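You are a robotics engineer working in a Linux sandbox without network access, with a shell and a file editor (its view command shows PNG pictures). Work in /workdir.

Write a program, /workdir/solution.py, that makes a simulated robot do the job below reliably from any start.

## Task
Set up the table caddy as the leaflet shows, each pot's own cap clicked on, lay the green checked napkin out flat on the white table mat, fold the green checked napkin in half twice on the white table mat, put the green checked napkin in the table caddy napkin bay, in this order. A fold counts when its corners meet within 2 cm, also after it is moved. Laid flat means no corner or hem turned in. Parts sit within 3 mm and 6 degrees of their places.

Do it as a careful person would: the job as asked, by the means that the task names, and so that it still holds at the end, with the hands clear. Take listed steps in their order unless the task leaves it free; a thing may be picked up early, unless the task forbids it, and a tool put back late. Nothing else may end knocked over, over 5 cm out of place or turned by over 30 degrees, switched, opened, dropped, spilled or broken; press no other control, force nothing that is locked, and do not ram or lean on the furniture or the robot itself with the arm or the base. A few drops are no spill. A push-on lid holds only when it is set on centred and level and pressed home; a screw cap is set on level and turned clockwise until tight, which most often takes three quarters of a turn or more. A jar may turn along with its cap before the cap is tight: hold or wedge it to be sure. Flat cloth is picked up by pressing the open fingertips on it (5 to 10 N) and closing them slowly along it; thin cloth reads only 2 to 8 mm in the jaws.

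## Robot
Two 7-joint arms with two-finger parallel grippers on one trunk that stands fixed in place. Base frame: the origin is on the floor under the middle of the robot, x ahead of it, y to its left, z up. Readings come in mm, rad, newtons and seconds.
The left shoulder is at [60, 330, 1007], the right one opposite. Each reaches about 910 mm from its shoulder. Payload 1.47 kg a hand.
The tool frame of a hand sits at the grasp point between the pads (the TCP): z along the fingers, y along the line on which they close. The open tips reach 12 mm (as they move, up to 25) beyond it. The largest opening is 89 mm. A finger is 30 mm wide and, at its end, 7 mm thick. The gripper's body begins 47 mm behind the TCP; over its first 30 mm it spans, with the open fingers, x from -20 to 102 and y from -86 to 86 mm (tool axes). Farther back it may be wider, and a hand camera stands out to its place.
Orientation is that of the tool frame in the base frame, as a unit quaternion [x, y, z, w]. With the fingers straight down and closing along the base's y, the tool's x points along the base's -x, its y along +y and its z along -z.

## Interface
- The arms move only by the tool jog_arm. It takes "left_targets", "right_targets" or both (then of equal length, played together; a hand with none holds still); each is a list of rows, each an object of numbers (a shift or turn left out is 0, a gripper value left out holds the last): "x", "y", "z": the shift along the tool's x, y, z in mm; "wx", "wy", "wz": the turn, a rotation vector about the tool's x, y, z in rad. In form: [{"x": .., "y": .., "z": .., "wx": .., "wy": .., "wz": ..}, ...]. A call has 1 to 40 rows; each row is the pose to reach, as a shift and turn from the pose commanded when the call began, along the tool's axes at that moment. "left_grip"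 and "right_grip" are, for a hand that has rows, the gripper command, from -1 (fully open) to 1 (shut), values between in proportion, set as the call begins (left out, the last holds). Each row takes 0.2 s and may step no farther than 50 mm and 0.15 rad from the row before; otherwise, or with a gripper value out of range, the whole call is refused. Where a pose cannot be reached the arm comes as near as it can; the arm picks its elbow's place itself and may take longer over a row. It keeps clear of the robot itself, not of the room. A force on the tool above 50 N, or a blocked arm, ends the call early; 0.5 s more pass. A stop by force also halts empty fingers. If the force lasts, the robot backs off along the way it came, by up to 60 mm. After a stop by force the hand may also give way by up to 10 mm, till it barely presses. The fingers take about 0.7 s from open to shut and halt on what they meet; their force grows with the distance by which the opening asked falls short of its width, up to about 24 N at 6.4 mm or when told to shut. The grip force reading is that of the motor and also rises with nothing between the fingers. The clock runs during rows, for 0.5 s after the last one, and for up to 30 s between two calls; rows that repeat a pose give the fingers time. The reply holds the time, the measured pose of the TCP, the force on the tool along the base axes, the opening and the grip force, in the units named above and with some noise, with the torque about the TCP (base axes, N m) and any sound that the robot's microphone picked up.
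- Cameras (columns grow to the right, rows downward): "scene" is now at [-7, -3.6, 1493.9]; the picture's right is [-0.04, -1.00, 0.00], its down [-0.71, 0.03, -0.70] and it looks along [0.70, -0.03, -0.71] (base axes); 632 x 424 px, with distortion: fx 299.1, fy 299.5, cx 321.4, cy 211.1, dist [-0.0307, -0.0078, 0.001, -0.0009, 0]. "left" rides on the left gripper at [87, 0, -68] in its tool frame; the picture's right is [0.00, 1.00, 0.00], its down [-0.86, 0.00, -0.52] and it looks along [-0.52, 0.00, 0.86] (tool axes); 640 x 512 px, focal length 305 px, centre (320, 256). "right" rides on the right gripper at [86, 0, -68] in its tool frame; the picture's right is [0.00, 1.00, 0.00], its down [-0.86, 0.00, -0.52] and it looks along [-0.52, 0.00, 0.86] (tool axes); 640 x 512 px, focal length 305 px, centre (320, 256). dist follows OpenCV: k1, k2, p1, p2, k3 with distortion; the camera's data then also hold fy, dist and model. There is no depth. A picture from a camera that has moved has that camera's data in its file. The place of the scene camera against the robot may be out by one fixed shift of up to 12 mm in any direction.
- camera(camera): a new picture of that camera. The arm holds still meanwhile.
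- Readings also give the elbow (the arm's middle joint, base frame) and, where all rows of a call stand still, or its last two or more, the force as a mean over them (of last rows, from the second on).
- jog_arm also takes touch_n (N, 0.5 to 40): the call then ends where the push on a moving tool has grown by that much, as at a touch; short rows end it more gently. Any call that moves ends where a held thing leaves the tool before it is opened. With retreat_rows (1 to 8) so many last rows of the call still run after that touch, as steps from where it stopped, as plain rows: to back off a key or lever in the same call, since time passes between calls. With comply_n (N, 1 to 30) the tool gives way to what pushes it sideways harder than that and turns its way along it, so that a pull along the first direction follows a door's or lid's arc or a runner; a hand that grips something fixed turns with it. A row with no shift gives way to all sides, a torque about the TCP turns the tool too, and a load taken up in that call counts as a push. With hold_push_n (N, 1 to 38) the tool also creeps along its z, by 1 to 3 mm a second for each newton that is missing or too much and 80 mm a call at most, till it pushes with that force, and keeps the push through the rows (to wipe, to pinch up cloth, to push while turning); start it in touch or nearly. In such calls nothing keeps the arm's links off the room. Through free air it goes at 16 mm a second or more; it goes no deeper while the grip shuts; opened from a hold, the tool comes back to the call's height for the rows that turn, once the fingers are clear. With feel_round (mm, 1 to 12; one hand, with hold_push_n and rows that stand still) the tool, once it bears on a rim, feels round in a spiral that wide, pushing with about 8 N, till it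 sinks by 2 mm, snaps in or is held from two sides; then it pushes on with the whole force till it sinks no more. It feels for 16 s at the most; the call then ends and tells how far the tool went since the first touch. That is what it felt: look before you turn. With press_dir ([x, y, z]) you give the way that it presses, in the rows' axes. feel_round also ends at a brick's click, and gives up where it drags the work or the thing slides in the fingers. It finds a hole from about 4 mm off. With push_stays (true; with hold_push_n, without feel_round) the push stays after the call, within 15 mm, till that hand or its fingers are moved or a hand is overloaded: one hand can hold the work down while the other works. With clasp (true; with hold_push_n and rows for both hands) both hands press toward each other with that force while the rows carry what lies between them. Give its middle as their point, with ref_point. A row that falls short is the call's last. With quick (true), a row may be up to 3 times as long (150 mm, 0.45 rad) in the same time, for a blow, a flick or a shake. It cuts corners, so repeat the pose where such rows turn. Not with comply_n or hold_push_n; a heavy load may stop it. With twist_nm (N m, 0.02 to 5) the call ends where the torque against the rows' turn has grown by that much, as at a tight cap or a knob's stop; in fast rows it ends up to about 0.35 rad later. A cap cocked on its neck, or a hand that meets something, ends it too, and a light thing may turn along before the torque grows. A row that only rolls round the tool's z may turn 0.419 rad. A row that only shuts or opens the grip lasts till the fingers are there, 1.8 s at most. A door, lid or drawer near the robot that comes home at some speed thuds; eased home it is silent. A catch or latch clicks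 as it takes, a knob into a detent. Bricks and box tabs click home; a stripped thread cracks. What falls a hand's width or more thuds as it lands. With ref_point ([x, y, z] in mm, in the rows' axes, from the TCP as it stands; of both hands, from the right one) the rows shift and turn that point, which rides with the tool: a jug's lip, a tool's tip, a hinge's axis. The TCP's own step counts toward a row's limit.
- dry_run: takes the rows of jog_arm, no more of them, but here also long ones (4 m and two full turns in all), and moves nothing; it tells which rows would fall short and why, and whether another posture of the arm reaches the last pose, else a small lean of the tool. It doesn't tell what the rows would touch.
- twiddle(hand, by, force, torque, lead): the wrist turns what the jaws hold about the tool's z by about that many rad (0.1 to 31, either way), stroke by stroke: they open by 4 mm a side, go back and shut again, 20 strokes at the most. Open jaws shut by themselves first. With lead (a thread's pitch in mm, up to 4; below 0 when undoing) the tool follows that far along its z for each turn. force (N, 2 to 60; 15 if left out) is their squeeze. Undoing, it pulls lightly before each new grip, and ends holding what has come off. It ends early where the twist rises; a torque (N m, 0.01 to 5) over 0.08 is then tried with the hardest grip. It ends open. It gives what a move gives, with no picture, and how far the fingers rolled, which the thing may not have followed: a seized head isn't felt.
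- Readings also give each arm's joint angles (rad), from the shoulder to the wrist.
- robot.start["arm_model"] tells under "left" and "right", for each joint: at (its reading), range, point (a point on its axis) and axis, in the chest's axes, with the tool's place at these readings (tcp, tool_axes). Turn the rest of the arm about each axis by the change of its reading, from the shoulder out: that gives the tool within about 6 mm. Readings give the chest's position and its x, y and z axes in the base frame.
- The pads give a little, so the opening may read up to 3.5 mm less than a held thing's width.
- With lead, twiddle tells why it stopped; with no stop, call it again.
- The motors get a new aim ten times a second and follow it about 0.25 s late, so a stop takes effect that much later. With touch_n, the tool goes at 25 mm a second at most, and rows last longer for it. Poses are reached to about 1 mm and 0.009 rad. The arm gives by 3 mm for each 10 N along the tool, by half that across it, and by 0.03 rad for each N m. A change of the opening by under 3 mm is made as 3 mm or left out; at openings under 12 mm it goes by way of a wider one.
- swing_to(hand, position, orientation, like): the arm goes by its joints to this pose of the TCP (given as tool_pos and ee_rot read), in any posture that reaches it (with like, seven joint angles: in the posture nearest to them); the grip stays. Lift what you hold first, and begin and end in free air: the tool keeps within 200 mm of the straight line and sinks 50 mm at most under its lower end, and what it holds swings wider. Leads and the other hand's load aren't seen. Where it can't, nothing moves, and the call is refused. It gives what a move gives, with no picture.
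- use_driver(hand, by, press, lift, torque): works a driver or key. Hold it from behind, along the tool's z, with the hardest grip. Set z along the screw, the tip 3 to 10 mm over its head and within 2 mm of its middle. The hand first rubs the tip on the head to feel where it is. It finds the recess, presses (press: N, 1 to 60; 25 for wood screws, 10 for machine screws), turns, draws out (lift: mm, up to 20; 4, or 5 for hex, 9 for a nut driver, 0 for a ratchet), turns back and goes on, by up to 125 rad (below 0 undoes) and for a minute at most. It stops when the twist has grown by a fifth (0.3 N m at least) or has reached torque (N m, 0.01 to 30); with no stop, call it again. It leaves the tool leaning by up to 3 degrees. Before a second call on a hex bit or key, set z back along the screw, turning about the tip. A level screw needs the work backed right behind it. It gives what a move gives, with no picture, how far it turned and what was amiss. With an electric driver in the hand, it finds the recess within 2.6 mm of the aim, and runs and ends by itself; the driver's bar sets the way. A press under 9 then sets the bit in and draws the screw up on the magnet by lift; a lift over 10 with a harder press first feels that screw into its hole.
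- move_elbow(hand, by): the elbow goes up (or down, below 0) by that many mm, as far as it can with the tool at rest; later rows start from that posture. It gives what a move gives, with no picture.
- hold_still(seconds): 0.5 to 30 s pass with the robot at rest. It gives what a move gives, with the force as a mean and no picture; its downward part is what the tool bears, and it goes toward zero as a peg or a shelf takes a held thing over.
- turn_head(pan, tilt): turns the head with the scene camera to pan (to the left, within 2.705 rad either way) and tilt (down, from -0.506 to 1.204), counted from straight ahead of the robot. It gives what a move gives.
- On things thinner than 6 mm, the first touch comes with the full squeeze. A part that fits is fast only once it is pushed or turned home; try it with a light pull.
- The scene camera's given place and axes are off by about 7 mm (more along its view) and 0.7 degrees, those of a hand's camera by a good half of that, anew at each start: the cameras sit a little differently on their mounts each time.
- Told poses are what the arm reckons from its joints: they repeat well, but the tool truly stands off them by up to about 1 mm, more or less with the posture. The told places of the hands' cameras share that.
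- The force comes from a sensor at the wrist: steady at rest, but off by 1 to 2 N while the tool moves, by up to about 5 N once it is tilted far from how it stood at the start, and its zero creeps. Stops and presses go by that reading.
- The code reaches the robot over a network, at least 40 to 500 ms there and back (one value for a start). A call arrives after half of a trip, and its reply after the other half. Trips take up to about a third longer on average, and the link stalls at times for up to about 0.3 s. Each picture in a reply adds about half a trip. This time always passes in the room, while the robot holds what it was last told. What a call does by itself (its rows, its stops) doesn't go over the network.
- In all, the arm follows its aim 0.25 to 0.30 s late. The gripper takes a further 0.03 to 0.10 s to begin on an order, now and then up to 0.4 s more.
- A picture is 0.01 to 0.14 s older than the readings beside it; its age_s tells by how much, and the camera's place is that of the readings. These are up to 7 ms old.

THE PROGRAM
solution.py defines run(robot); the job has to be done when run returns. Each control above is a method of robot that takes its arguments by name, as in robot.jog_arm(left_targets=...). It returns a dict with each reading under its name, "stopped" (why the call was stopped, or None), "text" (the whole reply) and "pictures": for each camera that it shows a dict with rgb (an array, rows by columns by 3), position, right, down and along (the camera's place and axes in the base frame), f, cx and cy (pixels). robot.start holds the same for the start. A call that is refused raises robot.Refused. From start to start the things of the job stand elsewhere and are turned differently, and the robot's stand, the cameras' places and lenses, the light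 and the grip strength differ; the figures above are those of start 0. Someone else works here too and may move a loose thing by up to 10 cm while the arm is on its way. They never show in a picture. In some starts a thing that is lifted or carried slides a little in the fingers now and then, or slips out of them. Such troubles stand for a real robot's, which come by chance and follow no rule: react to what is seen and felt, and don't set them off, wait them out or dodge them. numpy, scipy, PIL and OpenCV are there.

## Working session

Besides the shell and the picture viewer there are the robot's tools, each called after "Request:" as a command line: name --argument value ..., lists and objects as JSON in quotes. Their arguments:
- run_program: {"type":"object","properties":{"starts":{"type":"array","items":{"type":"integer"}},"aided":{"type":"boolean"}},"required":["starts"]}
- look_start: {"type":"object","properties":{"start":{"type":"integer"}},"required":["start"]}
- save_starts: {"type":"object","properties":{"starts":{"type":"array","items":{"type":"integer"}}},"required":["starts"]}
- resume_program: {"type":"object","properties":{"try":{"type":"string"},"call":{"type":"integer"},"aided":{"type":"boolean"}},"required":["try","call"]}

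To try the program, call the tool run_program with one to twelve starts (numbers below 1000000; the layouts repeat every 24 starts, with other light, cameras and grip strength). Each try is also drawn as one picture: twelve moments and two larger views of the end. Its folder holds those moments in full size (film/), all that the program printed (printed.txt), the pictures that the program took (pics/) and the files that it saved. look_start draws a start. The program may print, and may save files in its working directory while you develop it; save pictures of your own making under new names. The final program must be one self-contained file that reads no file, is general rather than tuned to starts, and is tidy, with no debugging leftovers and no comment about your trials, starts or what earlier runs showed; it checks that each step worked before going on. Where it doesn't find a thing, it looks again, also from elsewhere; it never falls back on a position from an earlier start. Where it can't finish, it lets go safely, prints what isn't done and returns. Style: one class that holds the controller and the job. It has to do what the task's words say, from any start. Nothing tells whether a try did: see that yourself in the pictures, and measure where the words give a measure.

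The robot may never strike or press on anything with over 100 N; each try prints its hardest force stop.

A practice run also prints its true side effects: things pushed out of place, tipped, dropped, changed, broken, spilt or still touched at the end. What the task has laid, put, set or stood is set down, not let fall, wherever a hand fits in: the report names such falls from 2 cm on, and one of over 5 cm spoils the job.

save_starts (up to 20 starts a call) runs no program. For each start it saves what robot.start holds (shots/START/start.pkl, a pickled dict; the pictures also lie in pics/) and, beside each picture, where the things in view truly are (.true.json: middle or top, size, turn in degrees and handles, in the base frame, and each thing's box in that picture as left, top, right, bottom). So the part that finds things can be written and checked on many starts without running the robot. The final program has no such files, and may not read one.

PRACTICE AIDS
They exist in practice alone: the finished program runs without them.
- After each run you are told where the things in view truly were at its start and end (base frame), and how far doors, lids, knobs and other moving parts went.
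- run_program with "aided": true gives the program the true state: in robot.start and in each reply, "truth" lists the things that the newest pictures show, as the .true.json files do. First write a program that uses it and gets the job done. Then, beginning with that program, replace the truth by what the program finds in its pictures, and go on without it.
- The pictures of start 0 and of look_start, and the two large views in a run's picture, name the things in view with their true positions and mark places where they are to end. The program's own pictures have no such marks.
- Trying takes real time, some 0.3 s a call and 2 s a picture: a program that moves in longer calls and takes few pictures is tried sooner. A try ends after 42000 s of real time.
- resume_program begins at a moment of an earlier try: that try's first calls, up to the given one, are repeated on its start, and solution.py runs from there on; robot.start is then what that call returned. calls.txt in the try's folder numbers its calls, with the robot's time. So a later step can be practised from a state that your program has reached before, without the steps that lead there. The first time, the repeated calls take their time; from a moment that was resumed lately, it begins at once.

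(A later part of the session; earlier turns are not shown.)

```bash
cd /workdir; ls; wc -l src/*.py solution.py; cat dev/c12.py dev/which.py
```

```text
__pycache__
dev
old
pics
runs
shots
solution.py
src
start0
tools
view
   126 src/a_head.py
   144 src/b_arms.py
   210 src/c_sight.py
   357 src/d_caddy.py
   169 src/e_cloth_sight.py
   116 src/f_cloth_hands.py
   297 src/g_napkin.py
    64 src/z_job.py
  1596 solution.py
  3079 total
# whole job; the packet is laid into the bay several times without letting go, in a two-level design
class Enough(Exception): pass
WAY = ((240, 975, 20), (270, 925, 25), (250, 895, 25), (170, 860, 25), (90, 815, 28), (20, 790, 28), (-56, 768, 28))
def main(job):
    k = which(job.robot); mock = type(job.robot).__name__ == 'Mock'
    g = (-14, 0, 14)[k % 3]; log('   VAR', k, 'grasp', g)
    if mock: job.shot = lambda *a: None
    try:
        if mock: job.park(LEFT); job.swing(RIGHT, job.view_from((660, -340, 1060), -70)); job.survey()
        else: job.set_up_caddy()
    except RuntimeError: log('>>> Trouble: CADDY GIVEN UP'); job.let_go(); job.park(RIGHT)
    scoop, call, t0 = job.scoop, job.call, job.state['time']
    job.scoop = lambda places: scoop({h: (p[0] + g * (len(places) == 1), *p[1:]) for h, p in places.items()})
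    def at(offset, z, tilt, drift=0, roll=0, yaw=0, more=0):
        inward = job.caddy[1]; fade = np.interp(offset, (-56, 20), (0, 1))
        xy = job.bay() + offset * toward(inward + 90) + (g + drift * (offset + 56) / 326) * toward(inward)
        return job.slanted(RIGHT, np.r_[xy, z], -tilt - more, SPLAY[RIGHT] + roll * fade, 90, inward - 90 + yaw * fade)
    signs = [(a, b, c, a * b * c * (-1) ** (k // 2), a * b * (-1) ** k) for a in (-1, 1) for b in (-1, 1) for c in (-1, 1)]
    signs = [signs[i] for i in np.random.default_rng(k).permutation(8)]
    def trail_into_bay():
        for i, s in enumerate([(0, 0, 0, 0, 0)] + signs):
            v = (30 * s[0], 8 * s[1], 9 * s[2], {-1: -7, 0: 0, 1: 11}[s[3]]); step = {-1: 15, 0: 25, 1: 38}[s[4]]
            job.move({RIGHT: [at(*w, *v) for w in WAY]}, step=step, span=635); job.check_cloth([RIGHT])
            log('   LAY', list(s), job.bay().tolist(), round(job.caddy[1], 1)); job.shot('lay')
            if i < 8:
                job.move({RIGHT: [at(*w) for w in ((-56, 800, 28), (-20, 900, 20), (30, 975, 15), (160, 1000, 0))]}, step=40, span=635)
        job.move({RIGHT: [at(-68, 795, 28, more=v[3]), at(-72, 880, 28)]}, 30, 25, 635, wait=2)
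        job.call('hold_still', seconds=1); job.shot('released'); raise Enough()
    def timed(name, **a):
        if name == 'camera' and job.state['time'] > t0 + 520: call(name, **a); raise Enough()
        return call(name, **a)
    job.trail_into_bay, job.call = trail_into_bay, timed
    try:
        if mock:
            job.edge = 505.; job.grip(RIGHT, 0); job.swing(RIGHT, at(160, 1000, 0)); trail_into_bay()
        job.attempt(job.do_napkin, 4); log('   DONE')
    except (Enough, RuntimeError) as e: log('   ENOUGH', e)
CADDIES = [(688,-230,-6),(696,-240,12),(729,-226,-8),(700,-219,-10),(713,-215,7),(733,-250,-1),(692,-217,8),(702,-218,19),(725,-229,8),(723,-243,-3),(707,-222,-1),(711,-233,6),(705,-260,-3),(696,-250,1),(698,-219,6),(704,-222,-6),(732,-216,-12),(688,-218,-14),(731,-244,-1),(696,-233,-15),(739,-227,-9),(723,-235,-5),(706,-224,-2),(719,-264,1)]
def which(robot):
    c = [t for t in robot.start['truth'] if t['name'] == 'wooden table caddy'][0]
    return int(np.argmin(np.abs(np.array(CADDIES) - [*c['centre'][:2], c['yaw'] + 90]).sum(1)))
```

Request:
run_program --starts '[141,142,143,144,145,146,147,148,149,150,151,152]' --aided true

```text
start 141: the program ran to its end; ended at 572 s after 261 calls; force stops 0; side effects: none; picture: runs/040_start141/film.png
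truly, at the start (base frame, mm): wooden table caddy middle [723.0, -235.0, 756.0], turned -95.0 degrees; salt cellar middle [605.0, -418.0, 778.0], turned 180.0 degrees; pepper pot middle [675.0, -418.0, 778.0], turned 180.0 degrees; toothpick pot middle [745.0, -418.0, 778.0], turned 180.0 degrees; white pot cap middle [675.0, -488.0, 755.0], turned 180.0 degrees; red pot cap middle [745.0, -488.0, 755.0], turned 180.0 degrees; green pot cap middle [605.0, -488.0, 755.0], turned 180.0 degrees; green checked napkin middle [688.0, 350.0, 759.0], its own corners [[692.0, 364.0, 741.0], [604.0, 409.0, 741.0], [657.0, 300.0, 741.0], [834.0, 322.0, 741.0]], 25% lying open; white table mat top [735.0, 79.0, 740.0], turned -90.0 degrees; table caddy napkin bay top [756.0, -237.0, 746.0], turned -95.0 degrees
truly, at the end (base frame, mm): wooden table caddy middle [723.0, -235.0, 756.0], turned -95.0 degrees; salt cellar middle [629.0, -160.0, 776.0], turned -95.0 degrees; pepper pot middle [624.0, -226.0, 776.0], turned -74.0 degrees; toothpick pot middle [618.0, -292.0, 776.0], turned -100.0 degrees; white pot cap middle [629.0, -160.0, 804.0], turned -94.0 degrees; red pot cap middle [624.0, -226.0, 804.0], turned -95.0 degrees; green pot cap middle [618.0, -292.0, 804.0], turned -93.0 degrees; green checked napkin middle [755.0, -232.0, 749.0], its own corners [[681.0, -149.0, 747.0], [683.0, -143.0, 750.0], [681.0, -143.0, 752.0], [698.0, -146.0, 751.0]], 26% lying open; white table mat top [735.0, 79.0, 740.0], turned -90.0 degrees; table caddy napkin bay top [756.0, -237.0, 746.0], turned -95.0 degrees; little grey board middle [676.0, -454.0, 744.0], turned -90.0 degrees; table caddy leaflet middle [1032.0, -123.0, 873.0], turned -104.0 degrees

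start 142: the program ran to its end; ended at 524 s after 234 calls; force stops 0; side effects: none; picture: runs/040_start142/film.png
truly, at the start (base frame, mm): wooden table caddy middle [706.0, -224.0, 756.0], turned -92.0 degrees; salt cellar middle [605.0, -418.0, 778.0], turned 180.0 degrees; pepper pot middle [675.0, -418.0, 778.0], turned 180.0 degrees; toothpick pot middle [745.0, -418.0, 778.0], turned 180.0 degrees; white pot cap middle [675.0, -488.0, 755.0], turned 180.0 degrees; red pot cap middle [745.0, -488.0, 755.0], turned 180.0 degrees; green pot cap middle [605.0, -488.0, 755.0], turned 180.0 degrees; green checked napkin middle [688.0, 350.0, 759.0], its own corners [[692.0, 364.0, 741.0], [604.0, 409.0, 741.0], [657.0, 300.0, 741.0], [834.0, 322.0, 741.0]], 25% lying open; white table mat top [735.0, 79.0, 740.0], turned -90.0 degrees; table caddy napkin bay top [739.0, -225.0, 746.0], turned -92.0 degrees
truly, at the end (base frame, mm): wooden table caddy middle [706.0, -224.0, 756.0], turned -92.0 degrees; salt cellar middle [609.0, -155.0, 776.0], turned -98.0 degrees; pepper pot middle [607.0, -221.0, 776.0], turned -92.0 degrees; toothpick pot middle [604.0, -287.0, 776.0], turned -92.0 degrees; white pot cap middle [609.0, -155.0, 804.0], turned -92.0 degrees; red pot cap middle [607.0, -221.0, 804.0], turned -92.0 degrees; green pot cap middle [604.0, -287.0, 804.0], turned -92.0 degrees; green checked napkin middle [739.0, -220.0, 749.0], its own corners [[686.0, -146.0, 746.0], [659.0, -138.0, 747.0], [661.0, -139.0, 748.0], [661.0, -144.0, 749.0]], 25% lying open; white table mat top [735.0, 79.0, 740.0], turned -90.0 degrees; table caddy napkin bay top [739.0, -225.0, 746.0], turned -92.0 degrees; little grey board middle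 [675.0, -452.0, 744.0], turned -90.0 degrees; table caddy leaflet middle [1018.0, -105.0, 873.0], turned -81.0 degrees

start 143: the program ran to its end; ended at 513 s after 227 calls; force stops 0; side effects: none; picture: runs/040_start143/film.png
truly, at the start (base frame, mm): wooden table caddy middle [719.0, -264.0, 756.0], turned -89.0 degrees; salt cellar middle [605.0, -418.0, 778.0], turned 180.0 degrees; pepper pot middle [675.0, -418.0, 778.0], turned 180.0 degrees; toothpick pot middle [745.0, -418.0, 778.0], turned 180.0 degrees; white pot cap middle [675.0, -488.0, 755.0], turned 180.0 degrees; red pot cap middle [745.0, -488.0, 755.0], turned 180.0 degrees; green pot cap middle [605.0, -488.0, 755.0], turned 180.0 degrees; green checked napkin middle [688.0, 350.0, 759.0], its own corners [[692.0, 364.0, 741.0], [604.0, 409.0, 741.0], [657.0, 300.0, 741.0], [834.0, 322.0, 741.0]], 25% lying open; white table mat top [735.0, 79.0, 740.0], turned -90.0 degrees; table caddy napkin bay top [752.0, -263.0, 746.0], turned -89.0 degrees
truly, at the end (base frame, mm): wooden table caddy middle [719.0, -264.0, 756.0], turned -89.0 degrees; salt cellar middle [618.0, -201.0, 776.0], turned -89.0 degrees; pepper pot middle [619.0, -266.0, 776.0], turned -89.0 degrees; toothpick pot middle [621.0, -332.0, 776.0], turned -88.0 degrees; white pot cap middle [618.0, -201.0, 804.0], turned -89.0 degrees; red pot cap middle [619.0, -266.0, 804.0], turned -87.0 degrees; green pot cap middle [621.0, -332.0, 804.0], turned -89.0 degrees; green checked napkin middle [754.0, -259.0, 754.0], its own corners [[705.0, -211.0, 756.0], [736.0, -181.0, 753.0], [695.0, -172.0, 747.0], [689.0, -176.0, 748.0]], 23% lying open; white table mat top [735.0, 79.0, 740.0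], turned -90.0 degrees; table caddy napkin bay top [752.0, -263.0, 746.0], turned -89.0 degrees; little grey board middle [675.0, -449.0, 744.0], turned -89.0 degrees; table caddy leaflet middle [1045.0, -128.0, 873.0], turned -78.0 degrees

start 144: the program ran to its end; ended at 718 s after 326 calls; force stops 0; side effects: none; picture: runs/040_start144/film.png
truly, at the start (base frame, mm): wooden table caddy middle [688.0, -230.0, 756.0], turned -96.0 degrees; salt cellar middle [579.0, -414.0, 778.0], turned 173.0 degrees; pepper pot middle [648.0, -422.0, 778.0], turned 173.0 degrees; toothpick pot middle [718.0, -430.0, 778.0], turned 173.0 degrees; white pot cap middle [640.0, -492.0, 755.0], turned 173.0 degrees; red pot cap middle [709.0, -500.0, 755.0], turned 173.0 degrees; green pot cap middle [570.0, -484.0, 755.0], turned 173.0 degrees; green checked napkin middle [688.0, 350.0, 759.0], its own corners [[692.0, 364.0, 741.0], [604.0, 409.0, 741.0], [657.0, 300.0, 741.0], [834.0, 322.0, 741.0]], 25% lying open; white table mat top [735.0, 79.0, 740.0], turned -90.0 degrees; table caddy napkin bay top [721.0, -233.0, 746.0], turned -96.0 degrees
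truly, at the end (base frame, mm): wooden table caddy middle [688.0, -230.0, 756.0], turned -96.0 degrees; salt cellar middle [596.0, -155.0, 776.0], turned -96.0 degrees; pepper pot middle [589.0, -220.0, 776.0], turned -97.0 degrees; toothpick pot middle [583.0, -286.0, 776.0], turned -96.0 degrees; white pot cap middle [596.0, -155.0, 804.0], turned -95.0 degrees; red pot cap middle [589.0, -220.0, 804.0], turned -96.0 degrees; green pot cap middle [583.0, -286.0, 804.0], turned -96.0 degrees; green checked napkin middle [741.0, 61.0, 746.0], its own corners [[764.0, -1.0, 765.0], [821.0, -6.0, 744.0], [807.0, -25.0, 742.0], [789.0, -16.0, 744.0]], 26% lying open; white table mat top [735.0, 79.0, 740.0], turned -90.0 degrees; table caddy napkin bay top [721.0, -233.0, 746.0], turned -96.0 degrees; table caddy leaflet middle [1026.0, -142.0, 873.0], turned -98.0 degrees

start 145: the program ran to its end; ended at 505 s after 228 calls; force stops 0; side effects: none; picture: runs/040_start145/film.png
truly, at the start (base frame, mm): wooden table caddy middle [696.0, -240.0, 756.0], turned -78.0 degrees; salt cellar middle [605.0, -418.0, 778.0], turned 180.0 degrees; pepper pot middle [675.0, -418.0, 778.0], turned 180.0 degrees; toothpick pot middle [745.0, -418.0, 778.0], turned 180.0 degrees; white pot cap middle [675.0, -488.0, 755.0], turned -180.0 degrees; red pot cap middle [745.0, -488.0, 755.0], turned -180.0 degrees; green pot cap middle [605.0, -488.0, 755.0], turned -180.0 degrees; green checked napkin middle [688.0, 351.0, 759.0], its own corners [[692.0, 364.0, 741.0], [603.0, 409.0, 741.0], [656.0, 300.0, 741.0], [834.0, 322.0, 741.0]], 25% lying open; white table mat top [735.0, 79.0, 740.0], turned -90.0 degrees; table caddy napkin bay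 top [729.0, -233.0, 746.0], turned -78.0 degrees; little grey board middle [675.0, -453.0, 744.0], turned -90.0 degrees
truly, at the end (base frame, mm): wooden table caddy middle [697.0, -239.0, 756.0], turned -78.0 degrees; salt cellar middle [586.0, -194.0, 776.0], turned -78.0 degrees; pepper pot middle [599.0, -259.0, 776.0], turned -78.0 degrees; toothpick pot middle [613.0, -324.0, 776.0], turned -78.0 degrees; white pot cap middle [586.0, -194.0, 804.0], turned -78.0 degrees; red pot cap middle [599.0, -259.0, 804.0], turned -78.0 degrees; green pot cap middle [613.0, -324.0, 804.0], turned -77.0 degrees; green checked napkin middle [731.0, -234.0, 748.0], its own corners [[636.0, -177.0, 747.0], [630.0, -180.0, 747.0], [634.0, -178.0, 749.0], [636.0, -180.0, 750.0]], 27% lying open; white table mat top [735.0, 79.0, 740.0], turned -90.0 degrees; table caddy napkin bay top [729.0, -233.0, 746.0], turned -78.0 degrees; little grey board middle [675.0, -449.0, 744.0], turned -89.0 degrees; table caddy leaflet middle [1074.0, -78.0, 873.0], turned -85.0 degrees

start 146: the program ran to its end; ended at 472 s after 228 calls; force stops 0; side effects: none; picture: runs/040_start146/film.png
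truly, at the start (base frame, mm): wooden table caddy middle [730.0, -226.0, 756.0], turned -98.0 degrees; salt cellar middle [620.0, -430.0, 778.0], turned -173.0 degrees; pepper pot middle [689.0, -422.0, 778.0], turned -173.0 degrees; toothpick pot middle [759.0, -413.0, 778.0], turned -173.0 degrees; white pot cap middle [698.0, -491.0, 755.0], turned -173.0 degrees; red pot cap middle [767.0, -483.0, 755.0], turned -173.0 degrees; green pot cap middle [628.0, -499.0, 755.0], turned -173.0 degrees; green checked napkin middle [688.0, 351.0, 759.0], its own corners [[692.0, 364.0, 741.0], [603.0, 409.0, 741.0], [656.0, 300.0, 741.0], [834.0, 322.0, 741.0]], 25% lying open; white table mat top [735.0, 79.0, 740.0], turned -90.0 degrees; table caddy napkin bay top [762.0, -231.0, 746.0], turned -98.0 degrees; little grey board middle [694.0, -456.0, 744.0], turned -83.0 degrees
truly, at the end (base frame, mm): wooden table caddy middle [730.0, -226.0, 756.0], turned -98.0 degrees; salt cellar middle [641.0, -146.0, 776.0], turned -99.0 degrees; pepper pot middle [631.0, -211.0, 776.0], turned -98.0 degrees; toothpick pot middle [621.0, -277.0, 776.0], turned -99.0 degrees; white pot cap middle [641.0, -146.0, 804.0], turned -98.0 degrees; red pot cap middle [631.0, -211.0, 804.0], turned -99.0 degrees; green pot cap middle [621.0, -277.0, 804.0], turned -103.0 degrees; green checked napkin middle [755.0, -245.0, 749.0], its own corners [[680.0, -158.0, 747.0], [682.0, -158.0, 749.0], [676.0, -171.0, 751.0], [686.0, -165.0, 750.0]], 26% lying open; white table mat top [735.0, 79.0, 740.0], turned -90.0 degrees; table caddy napkin bay top [763.0, -231.0, 746.0], turned -98.0 degrees; little grey board middle [694.0, -456.0, 744.0], turned -83.0 degrees; table caddy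 leaflet middle [1071.0, -70.0, 873.0], turned -104.0 degrees

start 147: the program ran to its end; ended at 666 s after 259 calls; force stops 0; side effects: none; picture: runs/040_start147/film.png
truly, at the start (base frame, mm): wooden table caddy middle [700.0, -219.0, 756.0], turned -100.0 degrees; salt cellar middle [574.0, -427.0, 778.0], turned -173.0 degrees; pepper pot middle [644.0, -418.0, 778.0], turned -173.0 degrees; toothpick pot middle [713.0, -410.0, 778.0], turned -173.0 degrees; white pot cap middle [652.0, -488.0, 755.0], turned -173.0 degrees; red pot cap middle [722.0, -479.0, 755.0], turned -173.0 degrees; green pot cap middle [583.0, -496.0, 755.0], turned -173.0 degrees; green checked napkin middle [688.0, 350.0, 759.0], its own corners [[692.0, 364.0, 741.0], [604.0, 409.0, 741.0], [657.0, 300.0, 741.0], [834.0, 322.0, 741.0]], 25% lying open; white table mat top [735.0, 79.0, 740.0], turned -90.0 degrees; table caddy napkin bay top [733.0, -225.0, 746.0], turned -100.0 degrees
truly, at the end (base frame, mm): wooden table caddy middle [701.0, -219.0, 756.0], turned -100.0 degrees; salt cellar middle [615.0, -136.0, 776.0], turned -96.0 degrees; pepper pot middle [603.0, -201.0, 776.0], turned -98.0 degrees; toothpick pot middle [591.0, -266.0, 776.0], turned -101.0 degrees; white pot cap middle [615.0, -136.0, 804.0], turned -100.0 degrees; red pot cap middle [603.0, -201.0, 804.0], turned -97.0 degrees; green pot cap middle [591.0, -266.0, 804.0], turned -99.0 degrees; green checked napkin middle [734.0, -222.0, 752.0], its own corners [[659.0, -140.0, 747.0], [679.0, -130.0, 749.0], [678.0, -130.0, 750.0], [675.0, -132.0, 751.0]], 27% lying open; white table mat top [735.0, 79.0, 740.0], turned -90.0 degrees; table caddy napkin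 bay top [733.0, -225.0, 746.0], turned -100.0 degrees; little grey board middle [651.0, -456.0, 744.0], turned -82.0 degrees; table caddy leaflet middle [1040.0, -85.0, 873.0], turned -97.0 degrees

start 148: the program ran to its end; ended at 1444 s after 527 calls; force stops 0; side effects: green napkin is still touched; picture: runs/040_start148/film.png
truly, at the start (base frame, mm): wooden table caddy middle [713.0, -215.0, 756.0], turned -83.0 degrees; salt cellar middle [606.0, -400.0, 778.0], turned 166.0 degrees; pepper pot middle [673.0, -417.0, 778.0], turned 166.0 degrees; toothpick pot middle [741.0, -434.0, 778.0], turned 166.0 degrees; white pot cap middle [656.0, -485.0, 755.0], turned 166.0 degrees; red pot cap middle [724.0, -502.0, 755.0], turned 166.0 degrees; green pot cap middle [589.0, -468.0, 755.0], turned 166.0 degrees; green checked napkin middle [688.0, 350.0, 759.0], its own corners [[692.0, 364.0, 741.0], [604.0, 409.0, 741.0], [657.0, 300.0, 741.0], [834.0, 322.0, 741.0]], 25% lying open; white table mat top [735.0, 79.0, 740.0], turned -90.0 degrees; table caddy napkin bay top [746.0, -210.0, 746.0], turned -83.0 degrees
truly, at the end (base frame, mm): wooden table caddy middle [649.0, -299.0, 756.0], turned -90.0 degrees; salt cellar middle [632.0, -43.0, 770.0], turned -101.0 degrees; pepper pot middle [675.0, -452.0, 778.0], turned -178.0 degrees; toothpick pot middle [744.0, -446.0, 778.0], turned -177.0 degrees; white pot cap middle [647.0, -299.0, 753.0], turned -26.0 degrees; red pot cap middle [748.0, -516.0, 755.0], turned -177.0 degrees; green pot cap middle [608.0, -522.0, 755.0], turned -178.0 degrees; green checked napkin middle [627.0, 221.0, 755.0], its own corners [[646.0, 220.0, 741.0], [560.0, 139.0, 741.0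], [682.0, 174.0, 741.0], [673.0, 393.0, 770.0]], 32% lying open; white table mat top [735.0, 79.0, 740.0], turned -90.0 degrees; table caddy napkin bay top [682.0, -299.0, 746.0], turned -90.0 degrees

start 149: the program ran to its end; ended at 609 s after 247 calls; force stops 0; side effects: none; picture: runs/040_start149/film.png
truly, at the start (base frame, mm): wooden table caddy middle [733.0, -250.0, 756.0], turned -91.0 degrees; salt cellar middle [605.0, -418.0, 778.0], turned 180.0 degrees; pepper pot middle [675.0, -418.0, 778.0], turned 180.0 degrees; toothpick pot middle [745.0, -418.0, 778.0], turned 180.0 degrees; white pot cap middle [675.0, -488.0, 755.0], turned 180.0 degrees; red pot cap middle [745.0, -488.0, 755.0], turned 180.0 degrees; green pot cap middle [605.0, -488.0, 755.0], turned 180.0 degrees; green checked napkin middle [688.0, 350.0, 759.0], its own corners [[692.0, 364.0, 741.0], [604.0, 409.0, 741.0], [657.0, 300.0, 741.0], [834.0, 322.0, 741.0]], 25% lying open; white table mat top [735.0, 79.0, 740.0], turned -90.0 degrees; table caddy napkin bay top [766.0, -250.0, 746.0], turned -91.0 degrees
truly, at the end (base frame, mm): wooden table caddy middle [734.0, -250.0, 756.0], turned -91.0 degrees; salt cellar middle [635.0, -183.0, 776.0], turned -91.0 degrees; pepper pot middle [634.0, -249.0, 776.0], turned -93.0 degrees; toothpick pot middle [633.0, -315.0, 776.0], turned -92.0 degrees; white pot cap middle [635.0, -183.0, 804.0], turned -91.0 degrees; red pot cap middle [634.0, -249.0, 804.0], turned -91.0 degrees; green pot cap middle [633.0, -315.0, 804.0], turned -91.0 degrees; green checked napkin middle [766.0, -252.0, 749.0], its own corners [[676.0, -182.0, 748.0], [687.0, -177.0, 757.0], [694.0, -168.0, 753.0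], [696.0, -169.0, 754.0]], 27% lying open; white table mat top [735.0, 79.0, 740.0], turned -90.0 degrees; table caddy napkin bay top [767.0, -250.0, 746.0], turned -91.0 degrees; little grey board middle [674.0, -462.0, 744.0], turned -92.0 degrees; table caddy leaflet middle [1040.0, -73.0, 873.0], turned -92.0 degrees

start 150: the program ran to its end; ended at 497 s after 227 calls; force stops 0; side effects: none; picture: runs/040_start150/film.png
truly, at the start (base frame, mm): wooden table caddy middle [692.0, -217.0, 756.0], turned -82.0 degrees; salt cellar middle [600.0, -424.0, 778.0], turned -178.0 degrees; pepper pot middle [670.0, -422.0, 778.0], turned -178.0 degrees; toothpick pot middle [740.0, -420.0, 778.0], turned -178.0 degrees; white pot cap middle [672.0, -492.0, 755.0], turned -178.0 degrees; red pot cap middle [742.0, -490.0, 755.0], turned -178.0 degrees; green pot cap middle [602.0, -494.0, 755.0], turned -178.0 degrees; green checked napkin middle [688.0, 350.0, 759.0], its own corners [[692.0, 364.0, 741.0], [604.0, 409.0, 741.0], [657.0, 300.0, 741.0], [834.0, 322.0, 741.0]], 25% lying open; white table mat top [735.0, 79.0, 740.0], turned -90.0 degrees; table caddy napkin bay top [725.0, -213.0, 746.0], turned -82.0 degrees
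truly, at the end (base frame, mm): wooden table caddy middle [693.0, -217.0, 756.0], turned -82.0 degrees; salt cellar middle [585.0, -166.0, 776.0], turned -82.0 degrees; pepper pot middle [594.0, -231.0, 776.0], turned -80.0 degrees; toothpick pot middle [603.0, -297.0, 776.0], turned -82.0 degrees; white pot cap middle [585.0, -166.0, 804.0], turned -82.0 degrees; red pot cap middle [594.0, -231.0, 804.0], turned -83.0 degrees; green pot cap middle [603.0, -297.0, 804.0], turned -84.0 degrees; green checked napkin middle [717.0, -204.0, 748.0], its own corners [[621.0, -146.0, 747.0], [624.0, -136.0, 748.0], [628.0, -134.0, 748.0], [633.0, -134.0, 749.0]], 27% lying open; white table mat top [735.0, 79.0, 740.0], turned -90.0 degrees; table caddy napkin bay top [725.0, -213.0, 746.0], turned -82.0 degrees; little grey board middle [672.0, -457.0, 744.0], turned -88.0 degrees; table caddy leaflet middle [1018.0, -93.0, 873.0], turned -97.0 degrees

start 151: the program ran to its end; ended at 670 s after 260 calls; force stops 0; side effects: none; picture: runs/040_start151/film.png
truly, at the start (base frame, mm): wooden table caddy middle [702.0, -218.0, 756.0], turned -71.0 degrees; salt cellar middle [603.0, -422.0, 778.0], turned -176.0 degrees; pepper pot middle [673.0, -418.0, 778.0], turned -176.0 degrees; toothpick pot middle [743.0, -413.0, 778.0], turned -176.0 degrees; white pot cap middle [678.0, -487.0, 755.0], turned -176.0 degrees; red pot cap middle [748.0, -483.0, 755.0], turned -176.0 degrees; green pot cap middle [608.0, -492.0, 755.0], turned -176.0 degrees; green checked napkin middle [688.0, 350.0, 759.0], its own corners [[692.0, 364.0, 741.0], [604.0, 409.0, 741.0], [657.0, 300.0, 741.0], [834.0, 322.0, 741.0]], 25% lying open; white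 table mat top [735.0, 79.0, 740.0], turned -90.0 degrees; table caddy napkin bay top [733.0, -208.0, 746.0], turned -71.0 degrees
truly, at the end (base frame, mm): wooden table caddy middle [702.0, -219.0, 756.0], turned -71.0 degrees; salt cellar middle [586.0, -189.0, 776.0], turned -68.0 degrees; pepper pot middle [673.0, -418.0, 778.0], turned -176.0 degrees; toothpick pot middle [743.0, -413.0, 778.0], turned -176.0 degrees; white pot cap middle [678.0, -487.0, 755.0], turned -176.0 degrees; red pot cap middle [748.0, -483.0, 755.0], turned -176.0 degrees; green pot cap middle [608.0, -492.0, 755.0], turned -176.0 degrees; green checked napkin middle [728.0, -205.0, 749.0], its own corners [[632.0, -162.0, 747.0], [630.0, -156.0, 749.0], [618.0, -171.0, 747.0], [620.0, -170.0, 748.0]], 27% lying open; white table mat top [735.0, 79.0, 740.0], turned -90.0 degrees; table caddy napkin bay top [733.0, -208.0, 746.0], turned -71.0 degrees; little grey board middle [675.0, -452.0, 744.0], turned -86.0 degrees; table caddy leaflet middle [1036.0, -120.0, 873.0], turned -98.0 degrees

start 152: the program ran to its end; ended at 599 s after 259 calls; force stops 0; side effects: none; picture: runs/040_start152/film.png
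truly, at the start (base frame, mm): wooden table caddy middle [725.0, -229.0, 756.0], turned -82.0 degrees; salt cellar middle [622.0, -428.0, 778.0], turned -172.0 degrees; pepper pot middle [691.0, -418.0, 778.0], turned -172.0 degrees; toothpick pot middle [760.0, -409.0, 778.0], turned -172.0 degrees; white pot cap middle [701.0, -488.0, 755.0], turned -172.0 degrees; red pot cap middle [770.0, -478.0, 755.0], turned -172.0 degrees; green pot cap middle [631.0, -497.0, 755.0], turned -172.0 degrees; green checked napkin middle [688.0, 351.0, 759.0], its own corners [[692.0, 364.0, 741.0], [603.0, 409.0, 741.0], [656.0, 300.0, 741.0], [834.0, 322.0, 741.0]], 25% lying open; white table mat top [735.0, 79.0, 740.0], turned -90.0 degrees; table caddy napkin bay top [758.0, -224.0, 746.0], turned -82.0 degrees
truly, at the end (base frame, mm): wooden table caddy middle [726.0, -229.0, 756.0], turned -82.0 degrees; salt cellar middle [618.0, -178.0, 776.0], turned -82.0 degrees; pepper pot middle [627.0, -243.0, 776.0], turned -81.0 degrees; toothpick pot middle [637.0, -308.0, 776.0], turned -82.0 degrees; white pot cap middle [618.0, -178.0, 804.0], turned -82.0 degrees; red pot cap middle [627.0, -243.0, 804.0], turned -82.0 degrees; green pot cap middle [637.0, -308.0, 804.0], turned -83.0 degrees; green checked napkin middle [759.0, -217.0, 748.0], its own corners [[669.0, -151.0, 747.0], [669.0, -147.0, 748.0], [677.0, -141.0, 748.0], [679.0, -144.0, 749.0]], 27% lying open; white table mat top [735.0, 79.0, 740.0], turned -90.0 degrees; table caddy napkin bay top [758.0, -224.0, 746.0], turned -82.0 degrees; little grey board middle [696.0, -457.0, 744.0], turned -80.0 degrees; table caddy leaflet middle [1064.0, -140.0, 873.0], turned -108.0 degrees
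```

```bash
cd /workdir; ls runs/040_start148 | head -30; for s in 148 151; do echo == $s; cat runs/040_start$s/printed.txt | head -20; done; cat tools/story.py
```

```text
calls.txt
film
film.png
log.txt
p01_survey.pkl
p02_survey.pkl
p03_survey.pkl
p04_pick_part.pkl
p05_seat_part.pkl
p06_seat_part.pkl
p07_seat_part.pkl
p08_seat_part.pkl
p09_survey.pkl
p10_survey.pkl
p11_survey.pkl
p12_examine.pkl
p13_examine.pkl
p14_examine.pkl
p15_seat_part.pkl
p16_seat_part.pkl
p17_seat_part.pkl
p18_seat_part.pkl
p19_survey.pkl
p20_survey.pkl
p21_survey.pkl
p22_examine.pkl
p23_examine.pkl
p24_examine.pkl
p25_seat_part.pkl
p26_seat_part.pkl
== 148
== 151
import sys,glob,re,ast,numpy as np
# story.py RUN [starts]: one line per start with the main events
for d in sorted(glob.glob(f'/workdir/runs/{int(sys.argv[1]):03d}_*'),key=lambda d:int(re.findall(r'\d+',d)[-1])):
    s=d.split('start')[-1]
    if len(sys.argv)>2 and s not in sys.argv[2].split(','): continue
    out=[]; last=''; n=0
    for l in open(d+'/log.txt'):
        m=re.match(r'#(\d+) t=(\d+) (\S+)',l)
        if m: n=m[1]; last=m[3]
        m=re.match(r'\s+look p(\d+)_',l)
        if m: p=m[1]
        m=re.match(r'\s+napkin (\S+) (\[\[.*\]\]) (\S+) (\S+)',l)
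        if m:
            K=np.array(ast.literal_eval(m[2])); D=np.linalg.norm(K[:,None]-K[None],axis=2)
            v={'flat':min(D[i,(i+1)%4] for i in range(4)),'fold1':min(max(D[0,1],D[2,3]),max(D[0,3],D[1,2])),'fold2':D.max(),'end':D.max(),'laid':float(m[3])*100}.get(m[1])
            if v is not None: out.append(f'{m[1]}{p}={v:.0f}')
        if 'KITE' in l: out.append('k'+l.split()[-1])
        if 'STRETCH 350' in l: out.append('s'+l.split()[-1])
        if 'ROUND' in l: out.append('\n   ROUND')
        if 'DONE' in l or 'Done.' in l: out.append('DONE')
        if l.startswith('>>> Trouble'):
            t=l[13:].strip()
            for a,b in (('not lie as','SHAPE'),('do not meet','MEET'),('left the tool','SLIP'),('not in the fing','EMPTY'),('neighbouring','NEIGH'),('out of reach','REACH'),('blocked','BLOCK'),('would not open','NOOPEN'),('second corner','NO2ND'),('not found','LOST')):
                if a in t: t=b
            out.append(f'[{t[:40]} #{n} {last.split("<")[-1] if t not in ("SHAPE","MEET","REACH","NEIGH","NOOPEN","NO2ND","LOST") else ""}]'.replace(' ]',']'))
    print(s,' '.join(out))
```

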